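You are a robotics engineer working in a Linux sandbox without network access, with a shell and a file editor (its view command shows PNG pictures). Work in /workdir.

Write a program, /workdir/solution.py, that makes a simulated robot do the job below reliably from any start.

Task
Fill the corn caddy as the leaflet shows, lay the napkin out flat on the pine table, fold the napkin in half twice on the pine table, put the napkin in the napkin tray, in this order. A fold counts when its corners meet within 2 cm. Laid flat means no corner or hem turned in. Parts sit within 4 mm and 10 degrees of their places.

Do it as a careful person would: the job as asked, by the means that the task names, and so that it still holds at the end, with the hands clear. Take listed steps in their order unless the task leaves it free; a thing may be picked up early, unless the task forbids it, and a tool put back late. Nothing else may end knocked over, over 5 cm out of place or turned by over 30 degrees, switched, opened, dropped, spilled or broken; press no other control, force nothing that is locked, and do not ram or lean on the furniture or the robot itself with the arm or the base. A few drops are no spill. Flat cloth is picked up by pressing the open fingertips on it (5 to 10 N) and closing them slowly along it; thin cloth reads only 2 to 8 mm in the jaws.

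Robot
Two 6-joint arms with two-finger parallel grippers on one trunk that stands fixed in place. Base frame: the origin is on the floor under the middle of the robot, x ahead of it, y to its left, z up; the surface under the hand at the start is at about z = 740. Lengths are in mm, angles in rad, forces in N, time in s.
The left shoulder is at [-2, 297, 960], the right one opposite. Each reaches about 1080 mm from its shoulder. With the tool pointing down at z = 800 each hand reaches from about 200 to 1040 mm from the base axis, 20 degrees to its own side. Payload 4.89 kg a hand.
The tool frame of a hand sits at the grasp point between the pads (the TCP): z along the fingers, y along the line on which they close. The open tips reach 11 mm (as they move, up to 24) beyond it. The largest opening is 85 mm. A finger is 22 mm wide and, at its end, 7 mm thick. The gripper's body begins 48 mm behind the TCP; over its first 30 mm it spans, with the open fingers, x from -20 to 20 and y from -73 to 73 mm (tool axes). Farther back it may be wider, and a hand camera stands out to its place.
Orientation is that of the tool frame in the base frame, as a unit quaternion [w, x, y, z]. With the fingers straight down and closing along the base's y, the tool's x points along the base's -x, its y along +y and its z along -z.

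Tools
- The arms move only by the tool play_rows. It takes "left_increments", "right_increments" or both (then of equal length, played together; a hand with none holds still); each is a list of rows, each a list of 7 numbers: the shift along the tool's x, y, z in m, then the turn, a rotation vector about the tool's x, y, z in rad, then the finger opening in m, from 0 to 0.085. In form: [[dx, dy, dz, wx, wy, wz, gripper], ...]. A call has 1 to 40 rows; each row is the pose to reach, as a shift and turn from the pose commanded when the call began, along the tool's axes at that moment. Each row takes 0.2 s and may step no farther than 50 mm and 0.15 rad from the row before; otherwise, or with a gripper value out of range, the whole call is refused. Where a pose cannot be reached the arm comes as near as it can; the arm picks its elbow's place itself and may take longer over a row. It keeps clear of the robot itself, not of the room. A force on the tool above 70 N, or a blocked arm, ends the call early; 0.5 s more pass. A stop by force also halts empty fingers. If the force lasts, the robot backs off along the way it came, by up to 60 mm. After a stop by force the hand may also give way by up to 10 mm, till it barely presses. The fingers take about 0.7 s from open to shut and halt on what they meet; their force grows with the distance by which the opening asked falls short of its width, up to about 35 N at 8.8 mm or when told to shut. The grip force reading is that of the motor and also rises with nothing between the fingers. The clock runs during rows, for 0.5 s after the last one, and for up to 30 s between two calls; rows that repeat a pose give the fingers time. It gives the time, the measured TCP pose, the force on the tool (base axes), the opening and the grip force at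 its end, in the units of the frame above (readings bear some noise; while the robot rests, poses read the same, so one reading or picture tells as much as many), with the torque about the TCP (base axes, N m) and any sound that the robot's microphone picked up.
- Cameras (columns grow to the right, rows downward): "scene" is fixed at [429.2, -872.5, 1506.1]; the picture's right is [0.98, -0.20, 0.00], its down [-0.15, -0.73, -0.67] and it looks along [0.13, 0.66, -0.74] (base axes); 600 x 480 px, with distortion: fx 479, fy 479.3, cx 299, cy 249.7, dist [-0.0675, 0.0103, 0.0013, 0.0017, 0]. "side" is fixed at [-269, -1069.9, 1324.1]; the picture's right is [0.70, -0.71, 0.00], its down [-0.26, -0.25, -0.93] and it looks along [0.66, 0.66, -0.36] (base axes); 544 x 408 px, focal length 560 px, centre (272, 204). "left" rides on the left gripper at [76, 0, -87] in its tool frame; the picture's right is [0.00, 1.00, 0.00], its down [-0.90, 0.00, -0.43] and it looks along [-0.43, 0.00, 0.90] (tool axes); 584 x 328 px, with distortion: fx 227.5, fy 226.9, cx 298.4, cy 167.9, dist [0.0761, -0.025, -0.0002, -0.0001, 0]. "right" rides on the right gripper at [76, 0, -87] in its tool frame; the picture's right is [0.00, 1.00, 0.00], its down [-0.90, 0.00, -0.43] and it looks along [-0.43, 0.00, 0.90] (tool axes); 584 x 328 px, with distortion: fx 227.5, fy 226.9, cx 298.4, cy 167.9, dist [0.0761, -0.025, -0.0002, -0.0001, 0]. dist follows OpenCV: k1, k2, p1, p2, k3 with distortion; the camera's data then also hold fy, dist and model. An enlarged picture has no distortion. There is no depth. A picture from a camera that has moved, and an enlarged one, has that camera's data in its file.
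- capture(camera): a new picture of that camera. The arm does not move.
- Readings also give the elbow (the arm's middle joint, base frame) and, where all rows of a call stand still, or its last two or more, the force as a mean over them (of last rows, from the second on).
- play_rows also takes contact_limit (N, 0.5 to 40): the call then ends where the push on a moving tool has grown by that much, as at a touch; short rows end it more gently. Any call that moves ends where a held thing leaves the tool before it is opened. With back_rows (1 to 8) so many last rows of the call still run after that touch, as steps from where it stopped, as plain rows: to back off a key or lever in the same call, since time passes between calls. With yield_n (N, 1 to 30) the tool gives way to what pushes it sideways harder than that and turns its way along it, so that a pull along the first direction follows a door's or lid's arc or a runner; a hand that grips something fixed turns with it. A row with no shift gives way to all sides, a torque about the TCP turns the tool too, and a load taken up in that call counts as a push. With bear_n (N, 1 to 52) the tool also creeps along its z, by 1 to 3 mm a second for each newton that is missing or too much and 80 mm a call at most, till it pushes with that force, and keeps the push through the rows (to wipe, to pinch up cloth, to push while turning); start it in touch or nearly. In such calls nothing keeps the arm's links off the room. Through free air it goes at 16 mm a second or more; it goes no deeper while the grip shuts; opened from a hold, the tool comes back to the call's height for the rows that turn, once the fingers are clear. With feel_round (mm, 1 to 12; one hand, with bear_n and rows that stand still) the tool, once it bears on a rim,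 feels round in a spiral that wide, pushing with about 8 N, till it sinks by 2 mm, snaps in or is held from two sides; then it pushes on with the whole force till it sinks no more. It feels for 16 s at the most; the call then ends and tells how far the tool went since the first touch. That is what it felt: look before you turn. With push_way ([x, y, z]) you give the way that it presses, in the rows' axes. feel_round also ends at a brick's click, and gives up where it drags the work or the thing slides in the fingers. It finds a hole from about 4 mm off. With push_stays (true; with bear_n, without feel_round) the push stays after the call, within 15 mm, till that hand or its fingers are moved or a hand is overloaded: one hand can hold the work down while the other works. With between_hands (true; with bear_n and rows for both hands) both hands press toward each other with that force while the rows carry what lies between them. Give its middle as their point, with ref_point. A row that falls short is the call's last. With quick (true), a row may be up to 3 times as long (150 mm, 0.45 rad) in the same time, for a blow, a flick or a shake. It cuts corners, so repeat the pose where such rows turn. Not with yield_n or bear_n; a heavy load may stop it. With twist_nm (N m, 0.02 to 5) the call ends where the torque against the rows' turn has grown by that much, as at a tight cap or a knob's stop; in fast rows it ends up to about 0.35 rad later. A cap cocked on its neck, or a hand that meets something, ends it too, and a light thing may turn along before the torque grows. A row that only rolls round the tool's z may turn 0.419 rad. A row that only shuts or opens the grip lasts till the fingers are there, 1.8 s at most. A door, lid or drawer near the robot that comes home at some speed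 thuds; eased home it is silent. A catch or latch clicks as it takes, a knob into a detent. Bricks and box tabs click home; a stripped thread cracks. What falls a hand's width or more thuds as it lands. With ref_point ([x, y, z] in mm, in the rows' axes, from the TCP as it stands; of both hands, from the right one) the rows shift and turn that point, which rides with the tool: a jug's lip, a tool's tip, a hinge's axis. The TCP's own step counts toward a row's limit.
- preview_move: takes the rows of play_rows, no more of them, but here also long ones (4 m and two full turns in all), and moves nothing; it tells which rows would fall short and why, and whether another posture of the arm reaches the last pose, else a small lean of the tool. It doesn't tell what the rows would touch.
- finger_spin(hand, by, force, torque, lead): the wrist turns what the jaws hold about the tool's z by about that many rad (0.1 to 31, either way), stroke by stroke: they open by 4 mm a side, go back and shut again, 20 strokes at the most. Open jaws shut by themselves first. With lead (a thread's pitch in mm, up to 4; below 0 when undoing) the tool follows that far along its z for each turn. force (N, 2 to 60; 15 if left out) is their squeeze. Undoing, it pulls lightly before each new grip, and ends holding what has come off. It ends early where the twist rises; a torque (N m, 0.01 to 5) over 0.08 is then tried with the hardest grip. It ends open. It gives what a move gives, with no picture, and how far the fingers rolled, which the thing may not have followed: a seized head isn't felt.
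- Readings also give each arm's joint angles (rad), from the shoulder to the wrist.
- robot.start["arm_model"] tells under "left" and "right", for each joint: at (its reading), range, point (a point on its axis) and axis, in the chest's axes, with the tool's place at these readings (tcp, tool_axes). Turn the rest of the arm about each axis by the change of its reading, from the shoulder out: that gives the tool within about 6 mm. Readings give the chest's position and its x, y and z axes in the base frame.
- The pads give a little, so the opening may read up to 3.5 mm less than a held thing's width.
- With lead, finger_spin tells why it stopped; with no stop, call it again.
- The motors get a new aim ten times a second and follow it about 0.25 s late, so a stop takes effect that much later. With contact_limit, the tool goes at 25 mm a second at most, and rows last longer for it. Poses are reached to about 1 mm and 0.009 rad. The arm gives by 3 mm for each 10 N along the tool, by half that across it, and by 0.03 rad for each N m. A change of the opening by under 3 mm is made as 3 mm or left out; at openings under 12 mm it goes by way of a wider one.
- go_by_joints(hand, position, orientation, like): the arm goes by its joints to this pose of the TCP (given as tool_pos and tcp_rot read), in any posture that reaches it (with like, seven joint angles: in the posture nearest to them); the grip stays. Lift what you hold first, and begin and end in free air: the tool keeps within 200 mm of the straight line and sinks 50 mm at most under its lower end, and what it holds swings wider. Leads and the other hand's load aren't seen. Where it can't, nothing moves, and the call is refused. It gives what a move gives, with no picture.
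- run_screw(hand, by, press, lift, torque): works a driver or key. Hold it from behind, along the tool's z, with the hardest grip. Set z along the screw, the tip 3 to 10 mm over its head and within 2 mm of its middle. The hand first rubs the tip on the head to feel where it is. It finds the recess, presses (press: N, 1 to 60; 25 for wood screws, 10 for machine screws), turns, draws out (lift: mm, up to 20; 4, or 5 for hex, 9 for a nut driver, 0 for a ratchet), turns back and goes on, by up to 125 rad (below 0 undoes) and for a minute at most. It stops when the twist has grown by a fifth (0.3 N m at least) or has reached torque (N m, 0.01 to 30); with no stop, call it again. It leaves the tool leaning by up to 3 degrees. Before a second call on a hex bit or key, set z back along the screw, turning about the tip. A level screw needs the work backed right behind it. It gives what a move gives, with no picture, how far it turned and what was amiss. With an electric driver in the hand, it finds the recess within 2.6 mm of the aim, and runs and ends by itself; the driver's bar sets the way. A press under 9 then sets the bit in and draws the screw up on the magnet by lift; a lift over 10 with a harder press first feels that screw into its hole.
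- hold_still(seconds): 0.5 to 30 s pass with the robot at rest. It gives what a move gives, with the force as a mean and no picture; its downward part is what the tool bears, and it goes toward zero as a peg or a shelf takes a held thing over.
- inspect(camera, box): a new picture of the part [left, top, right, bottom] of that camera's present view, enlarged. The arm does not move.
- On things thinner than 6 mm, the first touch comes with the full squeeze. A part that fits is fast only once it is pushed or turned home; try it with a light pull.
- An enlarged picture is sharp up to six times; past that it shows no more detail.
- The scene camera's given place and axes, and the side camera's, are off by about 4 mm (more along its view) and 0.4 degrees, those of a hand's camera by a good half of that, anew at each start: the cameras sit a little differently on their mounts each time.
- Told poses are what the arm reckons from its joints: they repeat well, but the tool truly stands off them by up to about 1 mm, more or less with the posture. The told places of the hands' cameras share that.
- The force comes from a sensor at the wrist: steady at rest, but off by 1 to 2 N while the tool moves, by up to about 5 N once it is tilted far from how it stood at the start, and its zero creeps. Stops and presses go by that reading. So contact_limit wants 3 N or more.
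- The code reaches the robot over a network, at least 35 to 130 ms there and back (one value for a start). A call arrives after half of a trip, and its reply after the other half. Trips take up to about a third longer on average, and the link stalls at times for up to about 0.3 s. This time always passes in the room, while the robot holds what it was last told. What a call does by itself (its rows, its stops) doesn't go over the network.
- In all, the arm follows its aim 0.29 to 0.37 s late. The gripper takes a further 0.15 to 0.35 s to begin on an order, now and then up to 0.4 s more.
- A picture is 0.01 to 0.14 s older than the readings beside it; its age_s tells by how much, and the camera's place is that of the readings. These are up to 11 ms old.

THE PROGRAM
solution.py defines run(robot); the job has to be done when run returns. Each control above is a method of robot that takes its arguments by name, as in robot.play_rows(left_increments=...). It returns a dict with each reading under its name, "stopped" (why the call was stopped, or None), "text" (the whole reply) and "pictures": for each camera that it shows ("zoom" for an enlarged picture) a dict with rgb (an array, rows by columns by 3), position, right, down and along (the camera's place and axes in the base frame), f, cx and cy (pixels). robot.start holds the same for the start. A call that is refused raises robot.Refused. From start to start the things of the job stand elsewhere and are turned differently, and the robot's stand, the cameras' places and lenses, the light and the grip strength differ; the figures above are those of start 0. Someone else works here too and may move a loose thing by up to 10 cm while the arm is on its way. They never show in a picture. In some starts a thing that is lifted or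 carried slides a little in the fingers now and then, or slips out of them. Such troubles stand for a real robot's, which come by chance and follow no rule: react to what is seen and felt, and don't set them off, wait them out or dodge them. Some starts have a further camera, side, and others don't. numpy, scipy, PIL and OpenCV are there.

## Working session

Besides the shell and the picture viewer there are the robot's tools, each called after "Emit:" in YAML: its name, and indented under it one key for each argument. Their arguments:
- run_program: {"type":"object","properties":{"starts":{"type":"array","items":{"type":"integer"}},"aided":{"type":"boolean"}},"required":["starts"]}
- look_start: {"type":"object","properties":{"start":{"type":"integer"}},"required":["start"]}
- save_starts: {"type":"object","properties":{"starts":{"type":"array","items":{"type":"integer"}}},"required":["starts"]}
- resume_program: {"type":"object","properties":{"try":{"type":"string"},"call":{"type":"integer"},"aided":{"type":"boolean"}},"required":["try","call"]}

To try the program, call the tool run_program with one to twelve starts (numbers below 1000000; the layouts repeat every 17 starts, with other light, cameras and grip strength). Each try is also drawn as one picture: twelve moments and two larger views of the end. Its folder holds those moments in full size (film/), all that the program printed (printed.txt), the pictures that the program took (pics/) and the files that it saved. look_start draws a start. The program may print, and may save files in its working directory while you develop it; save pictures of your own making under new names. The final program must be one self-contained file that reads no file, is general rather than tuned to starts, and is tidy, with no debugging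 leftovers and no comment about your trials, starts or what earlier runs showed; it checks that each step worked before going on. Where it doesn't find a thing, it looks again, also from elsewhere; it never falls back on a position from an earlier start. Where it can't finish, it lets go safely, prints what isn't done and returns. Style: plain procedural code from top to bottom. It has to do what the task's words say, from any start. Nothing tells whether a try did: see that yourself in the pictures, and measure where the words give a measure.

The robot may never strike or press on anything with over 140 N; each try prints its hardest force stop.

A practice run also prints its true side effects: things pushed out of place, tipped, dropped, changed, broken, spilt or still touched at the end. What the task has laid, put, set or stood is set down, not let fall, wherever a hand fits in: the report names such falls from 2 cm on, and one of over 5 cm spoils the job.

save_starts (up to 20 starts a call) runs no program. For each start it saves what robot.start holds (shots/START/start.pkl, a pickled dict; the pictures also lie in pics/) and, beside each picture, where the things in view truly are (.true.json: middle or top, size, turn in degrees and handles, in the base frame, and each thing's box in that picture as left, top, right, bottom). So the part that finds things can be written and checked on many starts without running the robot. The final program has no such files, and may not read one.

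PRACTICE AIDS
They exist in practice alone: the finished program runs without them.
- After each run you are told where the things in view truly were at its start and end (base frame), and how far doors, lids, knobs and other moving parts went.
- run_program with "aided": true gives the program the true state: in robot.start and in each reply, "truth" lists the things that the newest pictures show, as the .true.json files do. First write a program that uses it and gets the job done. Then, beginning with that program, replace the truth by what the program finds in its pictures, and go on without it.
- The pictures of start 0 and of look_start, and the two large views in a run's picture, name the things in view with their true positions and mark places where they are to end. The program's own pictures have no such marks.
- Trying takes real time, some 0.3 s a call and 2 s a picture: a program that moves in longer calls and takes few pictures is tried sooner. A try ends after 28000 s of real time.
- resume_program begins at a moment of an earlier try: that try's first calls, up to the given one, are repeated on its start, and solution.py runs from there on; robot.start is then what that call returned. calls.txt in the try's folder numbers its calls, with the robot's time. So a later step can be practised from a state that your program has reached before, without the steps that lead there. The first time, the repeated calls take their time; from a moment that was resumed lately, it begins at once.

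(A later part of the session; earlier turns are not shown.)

```bash
cd /workdir; cat src/60_napkin.py
```

```text
# ---------------------------------------------------------------- looking for the tray and the napkin

def look_down(hand, at, back):
    """Holds a hand's camera high over the table, `back` from `at` towards its own side, with the other hand out of the way."""
    side = 1 if hand == 'left' else -1
    spot = min(at[0], state['edge'] + 340), at[1] + side * (back - 76)
    hurry([{HANDS[hand == 'left']: (at_height(state['lane'] - (30, side * 300), 1000), down(side * 70), 85),
            hand: (at_height(spot, 1153), down(-side * 90), 85)}, {hand: ()}])


def square_round(centre, half, z=TABLE):
    return at_height(centre, z) + half * np.array([(1, 1, 0), (-1, 1, 0), (-1, -1, 0), (1, -1, 0)])


def footprint(base):
    return SHAPES[base['kind']]['pieces'][0]['half'] * (1, 1, 0)


def find_tray():
    """Looks for the tray, first where it was last seen, and lays out the lane: the clear strip between it and the caddy."""
    last = [state['tray']['p'][:2]] if 'tray' in state else []
    for spot in last + [state['lane'] + shift for shift in ((-50, 300), (-50, 100), (-50, 520), (100, 300))]:
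        look_down('left', spot, 100)
        tray = find_base('tray', [photo(None, 'left')], spot, 330)
        if tray:
            look_down('left', tray['p'], 60)
            tray = find_base('tray', [photo(square_round(tray['p'], 165), 'left')], tray['p'], 120)
        if tray:
            state['tray'] = thing('tray', at_height(tray['p'], TABLE), turned(UP, wrap(heading(tray['R'][:, 0]), 90)))
            low = max(base['p'][1] + np.abs(base['R'][1]) @ footprint(base) for base in (state['caddy'], *state['board']))
            state['lane'][1] = (low + tray['p'][1] - np.abs(tray['R'][1]) @ footprint(tray)) / 2
            dev_tray(tray, low)  #dev
            return True
    return False


def beside(base, points):
    """How far the points lie outside the outline of the caddy, the board or the tray."""
    return (np.abs((points - base['p'][:2]) @ base['R'][:2, :2]) - footprint(base)[:2]).max(-1)


def room_at(points):
    """How much bare table there is round each of the points."""
    bases = state['caddy'], state['tray'], *state['board']
    return np.min([points[..., 0] - state['edge']] + [beside(base, points) for base in bases], 0)


def look_at_napkin(at, back=128, z=TABLE + 2):
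    """Maps the napkin from above, with its uppermost layer taken to be at height `z`."""
    hand = HANDS[int(at[1] < state['lane'][1] + 150)]
    look_down(hand, at, back)
    rgb, seen, origin = top_map(photo(square_round(at, 100 + back), hand), at, 300, z)
    cloth = cloth_map(rgb, seen)
    if cloth:
        cloth['origin'] = origin
    dev_view(rgb, seen, origin, cloth)  #dev
    return cloth


def find_napkin():
    """Looks for the napkin in the lane and then beside it, and once more if it was not all in view."""
    for shift in ((0, 0), (-40, 320), (0, -320), (110, 0), (0, 600)):
        cloth = look_at_napkin(state['lane'] + shift)
        if cloth and cloth['cut']:
            cloth = look_at_napkin(cloth['middle'] + cloth['origin']) or cloth
        if cloth:
            return cloth
    return None


# ---------------------------------------------------------------- holding the napkin

ON_TABLE = TABLE + TIP + 5          # TCP height with the fingertips just above the cloth


def abreast(centre, facing, span, z, opening=None, rows=1, tilt=0):
    """A leg with the fingertips of both hands on a line through `centre` that lies across `facing`."""
    across = towards(facing + 90)
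    leg = {'rows': rows}
    for hand, side in zip(HANDS, (1, -1)):
        R = turned([*across, 0], -tilt) @ down(facing - side * 90)
        leg[hand] = (at_height(centre + side * across * span / 2, z - TIP) - TIP * R[:, 2], R, opening)
    return leg


def line_of(left, right):
    return (left + right) / 2, wrap(heading(left - right) - 90), dist(left, right)


def hands_line():
    return line_of(*[(p + TIP * R[:, 2])[:2] for p, R in map(pose, HANDS)])


def hands_for(p, q):
    """The two points as (left, right) for two hands at once, or None where the arms or the fingers have no room for that."""
    options = []
    for left, right in ((p, q), (q, p)):
        facing = line_of(left, right)[1]
        reach = max(dist(left, ARM_AXIS['left']), dist(right, ARM_AXIS['right']))
        wrists = left + 100 * unit((60, 290) - left), right + 100 * unit((60, -290) - right)
        room = min(dist(a, b) for a in (left, wrists[0]) for b in (right, wrists[1]))
        if -93 <= facing <= 112 and reach < 885 and room > 128 and room_at(np.array([p, q])).min() > 13:
            options.append((abs(facing) + reach / 10, left, right))
    return min(options, key=lambda option: option[0])[1:] if options else None


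def holding(hand):
    return 0.6 < width(hand) < 20


def closing(opening):
    """The openings, row by row, by which the fingers shut slowly."""
    return [*np.linspace(opening, 13, int((opening - 13) / 3.3) + 1), 0, 0, 0]


def press_shut(hands, force, resting=()):
    """Presses the open fingertips on the cloth and draws them slowly together; `resting` hands only press."""
    legs = [{**{h: () for h in resting}, **{h: (pose(h)[0] + pose(h)[1][:, 0] * 0.4 * (-1) ** k, None, gap) for h in hands}}
            for k, gap in enumerate(closing(max(state['opening'][h] for h in hands)))]
    if not glide(legs, bear_n=force):
        glide([{h: (pose(h)[0] + UP, None, 0) for h in hands}])


def come_down(left, right, opening, clear=0, tilt=0):
    """Brings the fingertips to just above two points of the cloth, and tells whether they got there."""
    centre, facing, span = line_of(left, right)
    goal = abreast(centre, facing, span, ON_TABLE + clear, rows=2, tilt=tilt)
    hurry([abreast(centre, facing, max(span, 240), 900, opening), abreast(centre, facing, span, 840, tilt=tilt), goal])
    if not all(dist(pose(h)[0], goal[h][0]) < 7 for h in HANDS): log('SHORT', info())  #dev
    return all(dist(pose(h)[0], goal[h][0]) < 7 for h in HANDS)


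def rise():
    hurry([{h: (at_height(pose(h)[0], max(pose(h)[0][2], 865)),) for h in HANDS}])


def pinch(left, right, opening, force, shifts):
    """Pinches the cloth up at two points; a hand that gets nothing tries again, wider and shifted."""
    if not come_down(left, right, opening):
        return False
    aims = dict(zip(HANDS, (left, right)))
    press_shut(HANDS, force)
    log('pinch', opening, force, info())  #dev
    for k in (1, 2, 3):
        again = {h: aims[h] + k * shift for h, shift in zip(HANDS, shifts) if width(h) < 1.1}
        if again:
            glide([{h: (at_height(p, ON_TABLE + 12),) for h, p in again.items()},
                   {**{h: (None, None, opening + 5 * k) for h in again}, 'rows': 3},
                   {**{h: (at_height(p, ON_TABLE),) for h, p in again.items()}, 'rows': 2}])
            press_shut(list(again), force + 4)
            log('retry', info())  #dev
    return all(holding(h) for h in HANDS)


def carry(legs, **options):
    return glide(legs, carrying=True, **options) and all(holding(h) for h in HANDS)


def open_and_rise(opening):
    glide([{**{h: (None, None, opening) for h in HANDS}, 'rows': 3}, {h: () for h in HANDS}])
    rise()


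def lay_down_held():
    """Lays whatever the hands still hold of the napkin down in the lane, and lets go."""
    log('LOST', info())  #dev
    holders, lane = [h for h in HANDS if holding(h)], state['lane']
    lifted = any(pose(h)[0][2] > 850 for h in holders)
    if lifted and len(holders) == 1:
        hand = holders[0]
        side = 1 if hand == 'left' else -1
        hurry([{HANDS[hand == 'left']: (at_height(lane - (30, side * 330), 1080), down(side * 70), 85),
                hand: (at_height(lane - (130, 0), 1200), down(-side * 90))}])
        glide([{hand: (at_height(lane + (190, 0), 790),)}, {hand: (at_height(lane + (200, 0), ON_TABLE + 2),)}])
    elif lifted:
        span = hands_line()[2]
        glide([abreast(lane - (90, 0), 0, span, 1100), abreast(lane + (150, 0), 0, span, ON_TABLE + 4)])
    elif holders:
        glide([{h: (at_height(pose(h)[0], ON_TABLE + 2),) for h in holders}], contact_limit=6)
    open_and_rise(50)


def pull(points, ends, tilt=0):
    """Presses the shut fingertips on two points of the uppermost layer and slides them to `ends`."""
    pair = hands_for(*points)
    if pair and come_down(*pair, 0, 3, tilt):
        left, right = ends if dist(pair[0], points[0]) < 1 else ends[::-1]
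        glide([{**{h: () for h in HANDS}, 'rows': 3}, abreast(*line_of(left, right), ON_TABLE + 3, rows=6, tilt=tilt)], bear_n=5)
    rise()


# ---------------------------------------------------------------- laying the napkin flat

FLAP = 46                           # pinches stay this far from a hem, so that they crease no corner


def footing(cloth, point, along, opening):
    """The place near `point` where both open fingertips stand on the cloth, clear of everything else."""
    near = point + np.dstack(np.meshgrid(np.arange(-50, 51, 1.5), np.arange(-50, 51, 1.5))).reshape(-1, 2)
    half = opening / 2
    feet = near[:, None] + [a * along + b * left_of(along) for a in (-8, 0, 8) for b in (-half - 5, -half, 0, half, half + 5)]
    cover = sample(cloth['mask'], feet).mean(1) - (room_at(feet + cloth['origin']).min(1) < 9)
    return near[np.argmax(cover * 120 - dist(near, point))] + cloth['origin']


def choose_hem(cloth, way):
    """The hands' points at the best hem, its inward direction and whether it is a whole side.

    The hem that trailed when the napkin was last drawn along `way` is preferred: the other one may be turned under.
    """
    best = None
    for score, a, b, straight in hems(cloth) if cloth['share'] > 0.33 else []:
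        along = unit(b - a)
        inward = left_of(along)
        score *= 1 + 0.12 * way * inward[0] + 0.06 * np.random.rand()
        if score > (best[0] if best else 120):
            points = hands_for(footing(cloth, a + 14 * along + FLAP * inward, along, 40),
                               footing(cloth, b - 14 * along + FLAP * inward, along, 40))
            if points:
                best = score, points, inward, dist(a, b) > 305 and straight > 0.9
    return best and best[1:]


def choose_tips(cloth):
    """The hands' points near two tips of a heap that have all the rest on one side, and the way to that rest."""
    points, sharp = tips(cloth)
    best = None
    for i in range(len(points)):
        for j in range(i):
            along = unit(points[i] - points[j])
            inward = left_of(along) * np.sign((cloth['middle'] - points[i]) @ left_of(along))
            score = sharp[i] + sharp[j] + ((cloth['outline'] - points[i]) @ inward).min() / 200 + 0.05 * np.random.rand()
            if dist(points[i], points[j]) > 140 and (best is None or score > best[0]):
                pair = hands_for(*[footing(cloth, p + 36 * unit(cloth['middle'] - p), along, 44) for p in points[[i, j]]])
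                if pair:
                    best = score, pair, inward, False
    return best and best[1:]


def fetch(cloth):
    """Takes the napkin by one hand, from the table or out of the tray, and drapes it along the lane."""
    depth = cv2.distanceTransform(cloth['mask'], cv2.DIST_L2, 5)
    spots = np.argwhere(depth > min(30, depth.max() - 1))[:, ::-1]
    places = spots + cloth['origin']
    room = np.clip(np.maximum(room_at(places), -beside(state['tray'], places) - 6), 0, 45)
    place = places[np.argmax(8 * room + dist(spots, cloth['middle']) + (spots @ np.random.randn(2)) / 8)]
    hand = min(HANDS, key=lambda h: dist(place, ARM_AXIS[h]))
    side = 1 if hand == 'left' else -1
    log('FETCH', hand, place.round())  #dev
    hurry([{HANDS[hand == 'left']: (at_height(state['lane'] - (30, side * 400), 1050), down(side * 70)),
            hand: (at_height(place, 950), down(-side * 90), 52)}, {hand: (at_height(place, 805),)}])
    glide([{hand: (at_height(place, ON_TABLE - 4),)}], contact_limit=4)
    press_shut([hand], 10)
    glide([{hand: (at_height(place, 1120),)}], carrying=True)
    lay_down_held()


def spread(points, inward, whole_side, heap):
    """Lifts the napkin by two points and drapes it along the lane. Gives the way it was drawn along x, or 0."""
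    along = unit(points[0] - points[1])
    way = -1 if inward @ towards(line_of(*points)[1]) > 0 else 1
    if not pinch(*points, 44 if heap else 40, 9, (3 * inward - 4 * along, 3 * inward + 4 * along)):
        lay_down_held()
        return 0
    centre, facing, span = hands_line()
    lane, ahead = state['lane'], np.array([way, 0.0])
    top, start = (1095, lane - 190 * ahead) if whole_side else (1185, lane - (45, 0) - 155 * ahead)
    over = centre + 90 * inward
    over[0] = np.clip(over[0], lane[0] - 200, lane[0] + 140)
    held = carry([abreast(centre + 20 * inward, facing, span - 5, 830, rows=2), abreast(over, 0.7 * facing, span - 6, 1060),
                  abreast(start, 0, max(span - 7, 150), top)], step=70, turn=0.22, quick=True)
    if held and not whole_side:
        glide([abreast(start, 0, SIDE - 5, top)], contact_limit=3)
        span = hands_line()[2] - 6
    legs = [abreast(start, 0, span - 4, min(top, 1150) - 25, rows=2)]
    if whole_side and way < 0:
        end = np.array([state['edge'] - 8, lane[1]])
        legs += [abreast(end + (50, 0), 0, span - 3, 810, tilt=-15), abreast(end, 0, span - 2, ON_TABLE + 9, rows=2, tilt=-20)]
    else:
        end = lane + (140 if heap else 165) * ahead
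        legs += [abreast(end - 40 * ahead, 0, span - 3, 818), abreast(end, 0, span - 2, 806, rows=2),
                 abreast(end - 18 * ahead, 0, span - 2, ON_TABLE + 2, rows=3)]
    if not (held and carry(legs)):
        lay_down_held()
        return 0
    open_and_rise(44)
    return way


def end_of(box, way, inset, depth):
    """The two points, left first, that lie `inset` along and `depth` behind the side of the box that faces `way` along x."""
    right, left = sorted(box[np.argsort(-way * box[:, 0])[:2]], key=lambda p: p[1])
    along = unit(left - right)
    inward = way * left_of(along)
    points = []
    for corner, side in ((left, -1), (right, 1)):
        line = corner + depth * inward + side * np.arange(inset, inset + 90, 3)[:, None] * along
        points.append(line[np.argmax(room_at(line) > 15)])
    return points, inward


def drag(box, way, length):
    """Drags the napkin by its end that faces `way` along x, and straightens it in the lane."""
    points = end_of(box, way, 36, 36)[0]
    centre, facing, span = line_of(*points)
    end = np.array([np.clip(centre[0] + way * length, state['edge'] + 45, state['edge'] + 425),
                    centre[1] + np.clip(state['lane'][1] - box[:, 1].mean(), -30, 30)])
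    half = towards(facing / 3 + 90) * (span + 8) / 2
    pull(points, (end + half, end - half), -20 if way < 0 else 0)


def smooth_end(box, way):
    """Holds one end of the napkin taut under one finger of each hand, and strokes its corners out with the other."""
    points, inward = end_of(box, way, 11, 56)
    if hands_for(*points) and come_down(*points, 14, 3, 3 * way):
        apart = {h: pose(h)[0] + at_height(4 * unit(p - np.mean(points, 0)), 0) for h, p in zip(HANDS, points)}
        glide([{**{h: () for h in HANDS}, 'rows': 2}] +
              [{h: (p - at_height(inward, 0) * (gap - 14) / 2, None, gap) for h, p in apart.items()}
               for gap in (14, 22, 30, 38, 46, 53, 53, 53, 62)], bear_n=5)
    rise()


def flaws(sheet):
    """How far the worst hem, and the worst corner, of the uppermost layer falls short."""
    short = np.clip(-sheet['excess'], 0, None)
    return short[:, 2:-2].max(), (short[:, 0] - np.hypot(short[:, 2], np.roll(short[:, -3], 1))).max()


def lay_flat():
    """Spreads the napkin until it is seen to lie flat, square in the lane. Gives its sheet, or None."""
    way, misses, done = 0, 0, set()
    for attempt in range(36):
        cloth = find_napkin()
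        if cloth is None:
            return None
        if dev_late(): return None  #dev
        sheet, box = top_layer(cloth, 0), box_of(cloth) + cloth['origin']
        size, near = np.ptp(box, axis=0), box[:, 0].min() - state['edge']
        square = cloth['share'] > max(0.86 * cv2.contourArea(np.float32(box)) / SIDE ** 2, 0.64) and size[1] > 315
        hem, corner = flaws(sheet) if sheet else (SIDE, SIDE)
        if way and square and 'dragged' not in done:
            log('DRAG', -way)  #dev
            drag(box, -way, 115 if near < 10 else np.clip(385 - size[0], 50, 120))
            done.add('dragged')
        elif hem < 17 and 'smoothed' not in done:
            log('SMOOTH')  #dev
            smooth_end(box, 1)
            smooth_end(box, -1)
            done.add('smoothed')
        elif hem < 10 and corner < 6.5 and cloth['share'] > 0.93 and hands_for(*midline(sheet)):
            return sheet
        else:
            choice = choose_hem(cloth, way)
            heap, choice = not choice, choice or choose_tips(cloth)
            log('PASS', choice and (choice[1].round(1), bool(choice[2]), heap))  #dev
            way, done = spread(*choice, heap) if choice and misses < 2 else 0, set()
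            if not choice or misses >= 2:
                fetch(cloth)
            misses = 0 if way else (misses + 1) % 3
    return None


# ---------------------------------------------------------------- folding the napkin and putting it away

def midline(sheet):
    """The two points, near one first, at which the flat napkin is pinched for its first fold."""
    near, far = sheet['rim'][[1, 3], 12]
    insets = 15 - np.minimum(sheet['excess'][[1, 3], 12], 0)
    return near + insets[0] * unit(far - near), far - insets[1] * unit(far - near)


def let_slide_out(ahead, tilt, opening=22):
    """Opens the leaning hands off the finger that lies under the fold, and draws that finger out forwards."""
    lean = np.radians(tilt)
    places = {h: pose(h)[0] + np.r_[-np.cos(lean) * ahead, np.sin(lean)] * opening / 2 for h in HANDS}
    glide([{**{h: (places[h], None, opening) for h in HANDS}, 'rows': 3}, {h: () for h in HANDS},
           {**{h: (places[h] + np.r_[ahead * 0.6 * tilt, 4],) for h in HANDS}, 'rows': 3},
           {h: (places[h] + np.r_[ahead * 0.6 * tilt, 95],) for h in HANDS}])


def fold_over(facing, ahead, end, run, taut, bite, lean):
    """With the fold line `bite` deep in the fingers: lifts the napkin clear and draws it down along `ahead` to `end`."""
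    centre, was, span = hands_line()
    hang = ON_TABLE + SIDE / 2 - bite
    start, tilt = end - run * ahead, -lean * np.sign(ahead @ towards(facing))
    held = carry([abreast(centre, was, span - 1, 800, rows=2), abreast(centre, was, span - 1, 860, rows=2),
                  abreast(centre, was, taut, hang + 18, rows=2),
                  abreast(start, facing, taut, hang + 18, rows=4), abreast(start, facing, taut, hang + 10, rows=2)])
    peek('hang')  #dev
    if held and carry([abreast(start + 0.3 * run * ahead, facing, taut, hang - 32, rows=3, tilt=0.4 * tilt),
                       abreast(end - 0.3 * run * ahead, facing, taut, 795, tilt=0.85 * tilt),
                       abreast(end - 30 * ahead, facing, taut, 778, rows=2, tilt=tilt),
                       abreast(end, facing, taut, ON_TABLE + 5, rows=2, tilt=tilt)]):
        let_slide_out(ahead, lean)
    else:
        lay_down_held()


def misfit(half):
    """For each free corner of the halved napkin, far one first: the shift that would lay it on the corner beneath."""
    rim, excess = half['rim'], half['excess']
    along = unit(rim[2, -1] - rim[2, 0])
    shifts = []
    for out, skew, end, hem, fold in ((along, rim[0, 0] - rim[2, -1], excess[3, 21], excess[0, 2], excess[2, 22]),
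                                      (-along, rim[0, -1] - rim[2, 0], excess[1, 3], excess[0, 22], excess[2, 2])):
        shifts.append(out * (end if end > 3 else min(3 - skew @ out, 0)) + left_of(along) * (hem if hem > 3 else -2 * max(fold, 0)))
    return np.array(shifts)


def first_fold(sheet):
    """Folds the flat napkin over the midline that runs away from the robot. Gives the upper half if the corners meet."""
    points = hands_for(*midline(sheet))
    along = unit(points[0] - points[1])
    if not pinch(*points, 42, 12, (-4 * along, 4 * along)):
        return lay_down_held()
    _, facing, span = hands_line()
    fold_over(90 * np.sign(facing), towards(-90), state['lane'] + (-15, -50), 220, span + SIDE - 32 - dist(*points), 17, 30)
    for attempt in range(3):
        cloth = look_at_napkin(state['lane'] + (0, 20), 110, TABLE + 4)
        half = cloth and top_layer(cloth, 1)
        if not half or half['beyond'] > 25:
            return None
        shifts = misfit(half)
        log('misfit', shifts.round().ravel())  #dev
        if dist(shifts, 0).max() < 6.5 or attempt == 2:
            break
        corners = half['rim'][0, [0, -1]]
        points = corners + 34 * unit(half['rim'][2, [-1, 0]] - corners) + 24 * unit(corners[::-1] - corners)
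        pull(points, points + shifts + 1.5 * unit(shifts))
    return half if dist(shifts, 0).max() < 13 and flaws(half)[1] < 8 else None


def corner_gap(quarter, way):
    """How far apart the four corners of the folded napkin are, going by how the lower layers stand out round the top one."""
    excess = quarter['excess'] if way < 0 else quarter['excess'][[0, 3, 2, 1], ::-1]
    lengthwise = max(excess[3, 19:22].max(), 0) + 2 * max(excess[1, 3:6].mean() + 1, 0)
    crosswise = max(excess[0, 3:6].max(), 0) + max(excess[2, 19:22].max() + 1, 0)
    log('gap', np.round([excess[3, 19:22].max(), excess[1, 3:6].mean(), excess[0, 3:6].max(), excess[2, 19:22].max(), quarter['beyond'], np.hypot(lengthwise, crosswise)]))  #dev
    return np.hypot(lengthwise, crosswise)


def second_fold(half, way):
    """Folds the halved napkin over its short midline, drawing it down along `way`. Gives its outline if the corners meet.

    The right hand pinches at the folded edge. The left one shuts on the open edge while the right one
    drags the napkin along, so that the table doesn't hold the lower layer back.
    """
    left, right = half['rim'][[0, 2], 12]
    along, opening = unit(right - left), state['bite']
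    if not come_down(left + 18 * along, right - 11 * along, opening):
        return lay_down_held()
    press_shut(['right'], 10, ['left'])
    log('F', info())  #dev
    p, q, openings = pose('left')[0], pose('right')[0], [opening] + closing(opening)
    glide([{h: () for h in HANDS}] +
          [{'left': (p + at_height(6 * k * along, 0), None, gap), 'right': (q + at_height((6 * k + 3) * along, 0),)}
           for k, gap in enumerate(openings, 1)] + [{h: () for h in HANDS}], bear_n=14)
    peek('slid')  #dev
    fold_over(0, np.array([way, 0.0]), state['lane'] + (150 * way - 20, 10), 320, hands_line()[2] - 1, 22, state['lean'])
    cloth = look_at_napkin(state['lane'] + (80 * way - 20, 10), 50, TABLE + 7)
    quarter = cloth and top_layer(cloth, 2)
    return box_of(cloth) + cloth['origin'] if quarter and corner_gap(quarter, way) < state['most'] else None


def into_tray(box, way):
    """Takes the folded napkin by its last fold and draws it in over the tray's rim, which keeps its free edges straight.

    One finger of each hand holds the napkin down while the other, on the table, shoves the fold up against it.
    Tells whether it then lies folded in the tray.
    """
    points, inward = end_of(box, way, 16, 12)
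    if not (find_tray() and come_down(*points, 36, 4, -6 * way)):
        return lay_down_held()
    glide([{h: (pose(h)[0] + at_height(inward * (36 - max(gap, 6)) / 2, 0), None, gap) for h in HANDS}
           for gap in [36] + closing(36)], bear_n=8)
    peek('shoved')  #dev
    centre, was, span = hands_line()
    tray, facing = state['tray']['p'][:2], heading(state['tray']['R'][:, 0])
    ahead = way * towards(facing)

    def over_tray(forward, z, lean, rows):
        return abreast(tray + forward * ahead, facing, span - 2, z, None, rows, -way * lean)
    held = carry([abreast(centre + 10 * inward, was, span - 2, 800, rows=2), abreast(centre + 70 * inward, was, span - 2, 975),
                  over_tray(-160, 975, 30, 1), over_tray(-160, 926, 30, 3)])
    peek('thang')  #dev
    if not (held and carry([over_tray(-105, 918, 30, 2), over_tray(-50, 880, 30, 2), over_tray(0, 830, 25, 2),
                            over_tray(45, 795, 20, 2), over_tray(66, ON_TABLE + 11, 15, 2)])):
        return lay_down_held()
    peek('in')  #dev
    let_slide_out(ahead, 15, 30)
    cloth = look_at_napkin(tray, 50, TABLE + 13)
    quarter = cloth and top_layer(cloth, 2, towards(facing + 90))
    return bool(quarter and corner_gap(quarter, way) < state['most'] and beside(state['tray'], cloth['outline'] + cloth['origin']).max() < 0)


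def put_napkin_away():
    """Lays the napkin flat, folds it twice and puts it in the tray, starting over when a step fails. Gives what is not done."""
    state['lane'] = np.array([state['edge'] + 234, state['caddy']['p'][1] + 320])
    if not find_tray():
        return 'the tray was not found, and the napkin was left alone'
    way = 1 if dist(state['tray']['p'][:2], ARM_AXIS['left']) < 385 else -1
    for attempt in range(6):
        sheet = lay_flat()
        if sheet is None:
            return 'the napkin is not laid flat, folded or put in its tray'
        log('FOLD1')  #dev
        half = first_fold(sheet)
        if half: log('FOLD2')  #dev
        box = second_fold(half, way) if half else None
        if box is not None: log('TRAY')  #dev
        if box is not None and into_tray(box, way):
            return None
    return 'the napkin is not neatly folded in its tray'
```

```bash
cd /workdir; cat src/10_base.py src/50_cloth.py; cat dev/devtools.py dev/n1.py build.sh dev/sum.sh dev/maps.py
```

```text
"""Fills the corn caddy, then spreads the napkin, folds it twice and lays it in its tray.

Lengths are in mm and angles in degrees, in the base frame.
"""
import re
import time  #dev

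import cv2
import numpy as np
from scipy import ndimage, optimize
from scipy.spatial.transform import Rotation

TABLE = 740.0                       # height of the table top
TIP = 24.0                          # shut fingertips reach this far beyond the TCP
HANDS = ('left', 'right')
ARM_AXIS = {'left': np.array([60.0, 420.0]), 'right': np.array([60.0, -420.0])}
UP = np.array([0.0, 0.0, 1.0])

state = {}                          # the robot, its newest readings and what has been found


# ---------------------------------------------------------------- geometry

def unit(v):
    return np.asarray(v, float) / (np.linalg.norm(v, axis=-1, keepdims=True) + 1e-12)


def dist(a, b):
    return np.linalg.norm(np.subtract(a, b), axis=-1)


def heading(v):
    return np.degrees(np.arctan2(v[1], v[0]))


def towards(angle):
    return np.array([np.cos(np.radians(angle)), np.sin(np.radians(angle))])


def left_of(u):
    return np.stack([-u[..., 1], u[..., 0]], -1)


def wrap(angle, period=360):
    return (angle + period / 2) % period - period / 2


def at_height(p, z):
    return np.array([p[0], p[1], z], float)


def turned(axis, angle):
    return Rotation.from_rotvec(unit(axis) * np.radians(angle)).as_matrix()


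def down(yaw, tilt=0):
    """The tool pointing down with its camera on the side opposite `yaw`; `tilt` swings the fingers towards `yaw`."""
    return turned(UP, yaw) @ np.diag([-1.0, 1.0, -1.0]) @ turned([0, 1, 0], -tilt)


# ---------------------------------------------------------------- moving

def act(name, **args):
    reply = getattr(state['robot'], name)(**args)
    if 'left_tool_pos' in reply:
        state['now'] = reply
    if 'truth' in reply: state['truth'] = reply['truth']  #dev
    if reply.get('stopped'): log('stopped', name, reply['stopped'][:90])  #dev
    return reply


def pose(hand):
    w, x, y, z = state['now'][hand + '_tcp_rot']
    return np.array(state['now'][hand + '_tool_pos'], float), Rotation.from_quat([x, y, z, w]).as_matrix()


def width(hand):
    return state['now'][hand + '_width']


def track_of(legs, step, turn):
    """Cuts legs into rows. A leg maps a hand to (place, axes, opening), None for unchanged; 'rows' is its least length."""
    hands = [h for h in HANDS if any(h in leg for leg in legs)]
    last = {h: (*pose(h), state['opening'][h]) for h in hands}
    track = []
    for leg in legs:
        goal, spin, rows = {}, {}, leg.get('rows', 1)
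        for h in hands:
            asked = (*leg.get(h, ()), None, None, None)
            goal[h] = [old if new is None else np.array(new, float) for old, new in zip(last[h], asked)]
            spin[h] = Rotation.from_matrix(last[h][1].T @ goal[h][1]).as_rotvec()
            rows = max(rows, int(np.ceil(max(dist(goal[h][0], last[h][0]) / step, np.linalg.norm(spin[h]) / turn))))
        for f in np.arange(1, rows + 1) / rows:
            track.append({h: (last[h][0] + (goal[h][0] - last[h][0]) * f,
                              last[h][1] @ Rotation.from_rotvec(spin[h] * f).as_matrix(),
                              last[h][2] + (goal[h][2] - last[h][2]) * f) for h in hands})
        last = goal
    return track


def increments(track):
    rows = {}
    for h in track[0]:
        p, R = pose(h)
        rows[h + '_increments'] = [[*(R.T @ (row[h][0] - p) / 1000).tolist(),
                                    *Rotation.from_matrix(R.T @ row[h][1]).as_rotvec().tolist(),
                                    float(np.clip(row[h][2], 0, 85)) / 1000] for row in track]
    return rows


def glide(legs, step=45, turn=0.135, carrying=False, **options):
    """Plays the legs and tells whether they ran to their end. Only a hand that is carrying stops for a lost hold."""
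    track = track_of(legs, step, turn)
    while track:
        far = any(dist(track[0][h][0], pose(h)[0]) > 1.08 * step or
                  Rotation.from_matrix(pose(h)[1].T @ track[0][h][1]).magnitude() > 1.08 * turn for h in track[0])
        if far:
            track = track_of([track[0]], step, turn) + track[1:]
        part = track[:40]
        stopped = act('play_rows', **increments(part), **options)['stopped']
        row = re.search(r'row (\d+)', stopped or '')
        done = min(int(row.group(1)), len(part)) if row else len(part)
        for h, (_, _, opening) in part[done - 1].items():
            state['opening'][h] = float(opening)
        if stopped and (carrying or 'left the tool' not in stopped):
            return False
        track = track[done - bool(stopped and done > 1):]
    return True


def playable(legs):
    reply = act('preview_move', **increments(track_of(legs, 4000, 7)))
    return not any(reply.get(hand + ' hand would fall short') for hand in HANDS)


def hurry(legs, **options):
    return glide(legs, step=100, turn=0.3, quick=True, **options)


# ---------------------------------------------------------------- pictures

def capture(camera):
    return act('capture', camera=camera)['pictures'][camera]


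def enlarge(camera, box):
    return act('inspect', camera=camera, box=[int(round(b)) for b in box])['pictures']['zoom']


def lens(pic):
    K = np.array([[pic['f'], 0, pic['cx']], [0, pic.get('fy', pic['f']), pic['cy']], [0, 0, 1.0]])
    return K, np.array(pic.get('dist', [0.0] * 5), float), np.array([pic['right'], pic['down'], pic['along']], float)


def project(pic, points):
    K, d, axes = lens(pic)
    c = (np.asarray(points, float) - pic['position']) @ axes.T
    z = np.maximum(c[..., 2], 1e-3)
    x, y = c[..., 0] / z, c[..., 1] / z
    r2 = np.minimum(x * x + y * y, 3.0)
    k = 1 + d[0] * r2 + d[1] * r2 * r2
    u = x * k + 2 * d[2] * x * y + d[3] * (r2 + 2 * x * x)
    v = y * k + d[2] * (r2 + 2 * y * y) + 2 * d[3] * x * y
    return np.stack([K[0, 0] * u + K[0, 2], K[1, 1] * v + K[1, 2]], -1)


def rays(pic, pixels):
    K, d, axes = lens(pic)
    n = cv2.undistortPoints(np.asarray(pixels, float).reshape(-1, 1, 2), K, d).reshape(-1, 2)
    v = np.c_[n, np.ones(len(n))] @ axes
    return v / np.linalg.norm(v, axis=1, keepdims=True)


def on_plane(pic, pixels, z):
    v = rays(pic, pixels)
    return pic['position'] + v * ((z - pic['position'][2]) / v[:, 2])[:, None]


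def top_map(pic, centre, half=300, z=TABLE + 2):
    """The picture redrawn from straight above at 1 mm a pixel, where it has data, and the place of its first pixel."""
    g = np.arange(-half, half, dtype=float)
    X, Y = np.meshgrid(centre[0] + g, centre[1] + g)
    px = project(pic, np.dstack([X, Y, np.full_like(X, z)])).astype(np.float32)
    h, w = pic['rgb'].shape[:2]
    seen = (px[..., 0] > 0) & (px[..., 0] < w - 1) & (px[..., 1] > 0) & (px[..., 1] < h - 1)
    return cv2.remap(pic['rgb'], px[..., 0], px[..., 1], cv2.INTER_LINEAR), seen, np.array(centre[:2], float) - half


def disc(r):
    return cv2.getStructuringElement(cv2.MORPH_ELLIPSE, (2 * r + 1, 2 * r + 1))


def smooth(img, sigma):
    return cv2.GaussianBlur(np.float32(img), (0, 0), sigma)


def grow(mask, r):
    return cv2.distanceTransform(np.uint8(~(mask > 0)), cv2.DIST_L2, 5) <= r


def local_mean(img, where, sigma):
    if not where.any():
        return np.zeros_like(img)
    return (smooth(img * where, sigma) + 1e-3 * img[where].mean()) / (smooth(where, sigma) + 1e-3)


def sample(img, points):
    p = np.round(points).astype(int)
    return img[np.clip(p[..., 1], 0, img.shape[0] - 1), np.clip(p[..., 0], 0, img.shape[1] - 1)]


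# ---------------------------------------------------------------- seeing the napkin

SIDE = 355.0                        # the napkin's side
CHECK = SIDE / 24                   # one square of its pattern


def cloth_map(rgb, seen):
    """Finds the red and white napkin in a top map: its mask, red squares, outline and the run of its weave."""
    L = np.log(smooth(rgb, 1.2) + 4)
    bg, rg = L[..., 2] - L[..., 1], L[..., 0] - L[..., 1]
    lit = seen & (L[..., 0] > np.percentile(L[..., 0][seen], 70) - 0.6)
    wood = lit & (bg < np.percentile(bg[lit], 45))
    tint = bg + 1.3 * rg
    tint -= np.median(tint[wood])
    red = seen & (tint > 0.6) & (cv2.morphologyEx(tint, cv2.MORPH_TOPHAT, np.ones((25, 25))) > 0.5)
    peaks = red & (tint == cv2.dilate(tint, disc(7)))
    labels = cv2.connectedComponents(np.uint8(grow(red, 17)))[1]
    votes = np.bincount(labels[peaks], minlength=2)
    if votes.max() < 8:
        return None
    red &= labels == votes.argmax()
    level = np.median(tint[peaks & red])
    bright = L[..., 0] > local_mean(L[..., 0], red, 15) - 0.5
    sure = seen & grow(red, 24) & bright & (tint > 0.24 * level)
    sure = cv2.morphologyEx(np.uint8(sure), cv2.MORPH_OPEN, disc(2)) > 0
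    inner = ndimage.binary_fill_holes(~grow(~grow(sure, 10), 11))
    bare = seen & ~grow(sure, 14) & (np.abs(tint) < 0.2) & bright
    hi, lo = local_mean(bg, sure & ~red, 14), local_mean(bg, bare, 14)
    pale = seen & grow(sure, 17) & bright & (bg > (hi + lo) / 2) & (bg > lo + 0.06)
    mask = ndimage.binary_fill_holes(pale | inner | (sure & (tint > 0.4 * level)))
    n, labels, stats, _ = cv2.connectedComponentsWithStats(cv2.morphologyEx(np.uint8(mask), cv2.MORPH_OPEN, disc(3)))
    if n < 2:
        return None
    mask = np.uint8(labels == 1 + stats[1:, 4].argmax())
    inside = ~grow(mask == 0, 2)
    shade = np.exp(-rg)
    gy, gx = np.gradient(smooth((shade - local_mean(shade, inside, 15)) * inside, 3.5))
    saddle = (np.gradient(gx, axis=1) - np.gradient(gy, axis=0) + 2j * np.gradient(gx, axis=0)) * ~grow(mask == 0, 7)
    return {'mask': mask, 'red': (tint > 0.62 * level) & (mask > 0), 'outline': outline_of(mask),
            'weave': saddle * saddle / (np.abs(saddle) + 1e-9), 'share': mask.sum() / SIDE ** 2,
            'middle': np.array(ndimage.center_of_mass(mask))[::-1], 'cut': (grow(mask, 3) & ~seen).any()}


def outline_of(mask):
    """The outline at even steps of 2 mm, with the inside on its left."""
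    P = max(cv2.findContours(mask, cv2.RETR_EXTERNAL, cv2.CHAIN_APPROX_NONE)[0], key=len)[:, 0].astype(float)
    if cv2.contourArea(P.astype(np.float32), True) < 0:
        P = P[::-1]
    P = ndimage.gaussian_filter1d(np.vstack([P, P[:1]]), 1.0, axis=0, mode='wrap')
    along = np.r_[0, np.cumsum(dist(P[1:], P[:-1]))]
    at = np.arange(0, along[-1], 2.0)
    return np.c_[np.interp(at, along, P[:, 0]), np.interp(at, along, P[:, 1])]


def hems(cloth):
    """Straight stretches of the outline that run with the weave, best first: (score, one end, other end, fit)."""
    P = cloth['outline']
    along = np.roll(P, -6, 0) - np.roll(P, 6, 0)
    along /= np.linalg.norm(along, axis=1, keepdims=True) + 1e-9
    band = P[:, None] + np.arange(8, 24, 3)[None, :, None] * left_of(along)[:, None]
    weave = ndimage.gaussian_filter1d(sample(cloth['weave'], band).sum(1), 6, mode='wrap')
    skew = np.degrees(np.abs(np.angle(weave * np.exp(-4j * np.arctan2(along[:, 1], along[:, 0]))))) / 4
    good = np.clip((17 - skew) / 8, -1, 1)
    ends = {int(dist(P, v).argmin()) for v in cv2.approxPolyDP(P.astype(np.float32)[:, None], 3, True)[:, 0]}
    found = []
    for i in ends:
        for j in ends:
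            length, run = dist(P[i], P[j]), np.arange(i, j + (j < i) * len(P) + 1) % len(P)
            if length < 120 or 2 * len(run) > min(1.13 * length, SIDE + 25):
                continue
            if (along[run[6:-6]] @ unit(P[j] - P[i])).min() > 0.72:
                fit = good[run[5:-5]].mean()
                found.append((2 * len(run) * fit, P[i], P[j], fit))
    return sorted(found, key=lambda hem: -hem[0])


def tips(cloth):
    """The pointed places of the outline and how pointed they are."""
    round_ = disc(35).astype(np.float32)
    sharp = 1 - sample(cv2.filter2D(np.float32(cloth['mask']), -1, round_ / round_.sum()), cloth['outline'])
    peak = (sharp == ndimage.maximum_filter1d(sharp, 27, mode='wrap')) & (sharp > 0.55)
    return cloth['outline'][peak], sharp[peak]


def red_grid(cloth):
    """The red squares that hang together as one grid: their columns and rows, and their middles."""
    core = cv2.erode(np.uint8(cloth['red']), np.ones((3, 3)))
    _, _, stats, middles = cv2.connectedComponentsWithStats(core, connectivity=4)
    middles = middles[1:][(stats[1:, 4] > 12) & (stats[1:, 4] < 400)]
    if len(middles) < 9:
        return np.zeros((1, 2), int), np.zeros((1, 2))
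    u = towards(np.degrees(np.angle(cloth['weave'].sum())) / 4) * 2 * CHECK
    first = int(dist(middles, middles.mean(0)).argmin())
    found, used, todo = {(0, 0): middles[first]}, {first}, [((0, 0), np.array([u, left_of(u)]))]
    for key, steps in todo:
        for axis, sign in ((0, 1), (0, -1), (1, 1), (1, -1)):
            beside = (key[0] + sign * (axis == 0), key[1] + sign * (axis == 1))
            off = dist(middles, found[key] + sign * steps[axis])
            k = int(off.argmin())
            if beside not in found and k not in used and off[k] <= 9:
                new = steps.copy()
                new[axis] = (steps[axis] + sign * (middles[k] - found[key])) / 2
                found[beside] = middles[k]
                used.add(k)
                todo.append((beside, new))
    keys = np.array(list(found))
    return keys - keys.min(0), np.array(list(found.values()))


def on_cloth(known, seen, wanted):
    """Where the cloth's own points `wanted` lie, going by the nearby points `known` that are `seen`."""
    places = []
    for point in np.reshape(wanted, (-1, 2)):
        r = dist(known, point)
        weight = np.exp((r.min() - r) / 22)[:, None]
        places.append(np.linalg.lstsq(np.c_[np.ones(len(r)), known - point] * weight, seen * weight, rcond=None)[0][0])
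    return np.array(places)


def top_layer(cloth, folds, across=(0, 1)):
    """The uppermost layer of a napkin folded so many times, going by its squares; None if they don't all show.

    Gives its rim side by side, anticlockwise from the side that faces `across`, and how far the whole napkin
    stands out beyond each point of it (below 0 where cloth is missing).
    """
    keys, seen = red_grid(cloth)
    count = keys.max(0) + 1
    if sorted(count) != [[12, 12], [6, 12], [6, 6]][folds] or len(keys) < 0.9 * count.prod():
        return None
    depth = cv2.distanceTransform(cloth['mask'], cv2.DIST_L2, 5) - cv2.distanceTransform(1 - cloth['mask'], cv2.DIST_L2, 5)
    first = [0.5 if np.median(sample(depth, seen[keys[:, k] == 0])) < np.median(sample(depth, seen[keys[:, k] == count[k] - 1]))
             else 1.5 for k in (0, 1)]
    known, size = (2 * keys + first) * CHECK, 2 * count * CHECK
    whole = ((known > CHECK) & (known < size - CHECK)).all(1)
    s = np.linspace(0, 1, 25)
    edge = np.vstack([np.c_[s, 0 * s], np.c_[0 * s + 1, s], np.c_[s[::-1], 0 * s + 1], np.c_[0 * s, s[::-1]]])
    rim = on_cloth(known[whole], seen[whole], edge * size).reshape(4, -1, 2)
    rim = np.roll(rim, -np.argmax(rim[:, 12] @ across), 0)
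    drawn = cv2.fillPoly(np.ones_like(cloth['mask']), [np.int32(np.round(rim.reshape(-1, 2)))], 0)
    return {'rim': rim + cloth['origin'], 'excess': sample(depth, rim),
            'beyond': sample(cv2.distanceTransform(drawn, cv2.DIST_L2, 5), cloth['outline']).max()}


def box_of(cloth):
    """The corners of the four straight sides that fit the outline."""
    P = cloth['outline']
    box = cv2.boxPoints(cv2.minAreaRect(P.astype(np.float32))).astype(float)
    normals, offsets = [], []
    for a, b in zip(box, np.roll(box, -1, 0)):
        along, off = (P - a) @ unit(b - a), np.abs((P - a) @ left_of(unit(b - a)))
        side = P[(along > 15) & (along < dist(a, b) - 15) & (off < 35)]
        line = cv2.fitLine(np.float32(side if len(side) > 8 else [a, b]), cv2.DIST_HUBER, 0, 0.01, 0.01).ravel()
        normals.append(left_of(line[:2]))
        offsets.append(left_of(line[:2]) @ line[2:])
    return np.array([np.linalg.lstsq(np.array([normals[k - 1], normals[k]]), [offsets[k - 1], offsets[k]], rcond=None)[0]
                     for k in range(4)])


import json, os
STARTS={(600,0):0,(555,78):1,(560,-1):2,(560,20):3,(554,83):4,(547,122):5,(558,54):6,(553,91):7,(556,72):8,(640,119):9,(560,8):10,(560,4):11,(561,15):12,(560,-8):13,(643,106):14,(557,60):15,(620,-22):16}
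def startno(robot):
    p=robot.start['left_tool_pos']
    return STARTS[min(STARTS,key=lambda k:np.hypot(k[0]-p[0],k[1]-p[1]))]
def log(*a):
    open('log.txt','a').write('%.1f '%state['now']['clock']+' '.join(map(str,a))+'\n')
def info():
    return str([np.round(pose(h)[0]).astype(int).tolist() for h in HANDS]).replace(' ','')+' '+str([width(h) for h in HANDS])
def truth(name):
    return [t for t in state.get('truth') or [] if t['name']==name]
def gaps():
    n=truth('napkin')
    if not n: return None
    k=np.array(n[0]['own_corners'])
    return [round(float(dist(k[i],k[j]))) for i,j in ((0,1),(2,3),(1,2),(3,0),(0,2),(1,3))]
def layers():
    n=truth('napkin')
    if not n: return ''
    k=np.array(n[0]['own_corners']); g=gaps()
    if max(g)<70: return 'Q%d '%max(g)+str((k-np.r_[k[:,:2].mean(0),740]).round().astype(int).tolist()).replace(' ','')
    for pairs in (((0,1),(2,3)),((1,2),(3,0))):
        if max(dist(k[i],k[j]) for i,j in pairs)<70:
            return 'H '+str([(k[i]-k[j]).round().astype(int).tolist() for i,j in sorted(pairs,key=lambda p:-k[p[0],0])]).replace(' ','')
    return 'z '+str([int(p[2]-740) for p in k]).replace(' ','') if n[0]['lies_open']>.88 else ''
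def dev_view(rgb,seen,o,c):
    n=truth('napkin'); state['k']=state.get('k',0)+1; state['true_corners']=np.array(n[0]['own_corners']) if n else None
    np.savez_compressed('map%02d.npz'%state['k'],rgb=rgb,seen=seen,o=o,true=np.array(n[0]['own_corners']) if n else 0,open=n[0]['lies_open'] if n else 0)
    if not c: log('VIEW',state['k'],'none'); return
    fs=top_layer(c,0) if c['share']>.8 else None
    log('VIEW %d=%.2f'%(state['k'],c['share']),'(%.2f)'%n[0]['lies_open'] if n and c['share']>.88 else '','f%d/%d'%flaws(fs) if fs else '',layers(),'real',round(time.time()-state['t0']))
def dev_tray(t,low):
    q=[x for x in truth('napkin tray') if 'top' in x]
    log('tray',t['p'][:2].round(),'met %.2f'%t['met'],q and (t['p'][:2]-q[0]['top'][:2]).round(1),'lane',state['lane'].round(),'width',round(2*(state['lane'][1]-low)))
def dev_late():
    return time.time()-state['t0']>state.get('limit',1e9)
def begin(robot):
    state.update(robot=robot,now=robot.start,truth=robot.start.get('truth'),t0=time.time())
    state['opening']={h:(lambda w:0 if w<15 else min(w,85))(robot.start[h+'_width']) for h in HANDS}
    if all(h in robot.start['pictures'] for h in HANDS): state['lenses']={h:(robot.start['pictures'][h],pose(h)) for h in HANDS}
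    state['mount']={h:np.zeros(6) for h in HANDS}
def shot(tag):
    p=enlarge('left',[150,100,446,270]); cv2.imwrite('s%02d_%s.jpg'%(state['k'],tag),p['rgb'][...,::-1])
def scene_shot(tag):
    m=hands_line()[0]; u=project(state['robot'].start['pictures']['scene'],at_height(m,830))
    p=enlarge('scene',[u[0]-80,u[1]-64,u[0]+80,u[1]+64]); cv2.imwrite('c%02d_%s.jpg'%(state['k'],tag),p['rgb'][...,::-1])
def corner_shots(c,fs):
    import pickle; pic=capture('right'); out=[]
    for q in fs['corners']:
        u=project(pic,at_height(q,741)); u=np.clip(u,(56,32),(527,295)); out.append(enlarge('right',[u[0]-55,u[1]-31,u[0]+55,u[1]+31]))
    pickle.dump((out,fs['rim'],state['true_corners']),open('corners%02d.pkl'%state['k'],'wb'))
def peek(tag,hand='left'):
    state['n']=state.get('n',0)+1
    p=enlarge(hand,[170,95,426,250]); cv2.imwrite('p%02d_%s.jpg'%(state['n'],tag),p['rgb'][...,::-1]); n=truth('napkin'); log(tag,info(),n and str((np.array(n[0]['own_corners'])-np.r_[hands_line()[0],740]).round().astype(int).tolist()).replace(' ',''),round(time.time()-state['t0']))
def resumed():
    p=pose('right')[0]; state['lane']=p[:2]+(0,52)
    rgb,seen,o=top_map(state['robot'].start['pictures']['zoom'],state['lane']); c=cloth_map(rgb,seen); c['origin']=o
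    return c
def tray_view():
    t=state['tray'][0]
    hurry([{'right':(at_height(state['lane']+(0,-200),1000),down(90),85),'left':([t[0],t[1]+52,1050],down(-90),85)},{'left':()}])
    rgb,seen,o=top_map(enlarge('left',[105,0,490,216]),t,z=748.); c=cloth_map(rgb,seen); c and c.update(origin=o); dev_view(rgb,seen,o,c)
def counter(tag):
    for k in range(1000):
        try: os.mkdir('/tmp/%s_%d'%(tag,k)); return k
        except FileExistsError: pass
def dev_keep(pic): pass
def run(robot):
    begin(robot); no=startno(robot)
    i=[0,2,3,6,7,8,10,11,12,13,14,16].index(no)
    state.update(seated=list(range(7)),loose=[],board=[],failed=[],limit=1750,bite=[48,50,52][i%3],lean=45,most=30)
    hurry([{'left':([380,560,1080],down(-20),85)}])
    any(find_caddy() and calibrate() for k in range(3)); survey()
    log('RESULT',put_napkin_away())
#!/bin/bash
# build.sh files... -> solution.py (dev build)
cd /workdir; cat "$@" | grep -v '^ *#real ' > solution.py; python3 -c "import ast;ast.parse(open('solution.py').read())" && date
#!/bin/bash
for d in $(ls -d runs/$1_start* | sort -t t -k3 -n); do echo -n "${d##*_start}: "; grep -E "VIEW|DRAG|SMOOTH|FOLD|TRAY|LOST|PASS|SHORT|FETCH|misfit|gap|RESULT|stopped" $d/log.txt | grep -v "force on the tool changed" | sed -E 's/^[0-9.]+ //; s/VIEW //; s/ +real [0-9]+//; s/stopped play_rows stopped in row [0-9]+//; s/the held thing.*/slip/; s/PASS.*True, False.*/PW/; s/PASS.*True.$/PH/; s/PASS.*/P/; s/LOST.*/LOST/; s/FETCH.*/FETCH/; s/\.( |\])/\1/g; s/ +/ /g; s/\[ /[/' | cut -c1-75 | tr '\n' '|'; tail -1 $d/log.txt | cut -d' ' -f1 | tr '\n' ' '; grep -o 'real [0-9]*' $d/log.txt | tail -1; done
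import numpy as np,cv2,sys,glob
sys.path.insert(0,'/workdir/dev')
from mont import mont
# maps.py RUN cols W start:first[:last] ...
run=sys.argv[1]; cols=int(sys.argv[2]); W=int(sys.argv[3]); ims=[]
for a in sys.argv[4:]:
    s,*r=a.split(':'); r=[int(x) for x in r] or [1]
    for k in range(r[0],(r[1] if len(r)>1 else r[0]+cols-1)+1):
        try: d=np.load(f'runs/{run}_start{s}/map{k:02d}.npz')
        except Exception: ims.append(np.zeros((500,540,3),np.uint8)); continue
        im=np.ascontiguousarray(d['rgb'][50:550,30:570,::-1])
        im=np.uint8(np.clip(im*(200/np.percentile(im,95)),0,255))
        if np.ndim(d['true']):
            for i,q in enumerate(d['true']): cv2.circle(im,tuple((q[:2]-d['o']-(30,50)).astype(int)),6,[(255,0,0),(0,200,0),(0,0,0),(255,255,0)][i],-1)
        cv2.putText(im,f'{s}:{k} {float(d["open"]):.2f}',(5,490),0,1,(255,255,255),2); ims.append(im)
mont(ims,cols,'v/m.png',W)
```

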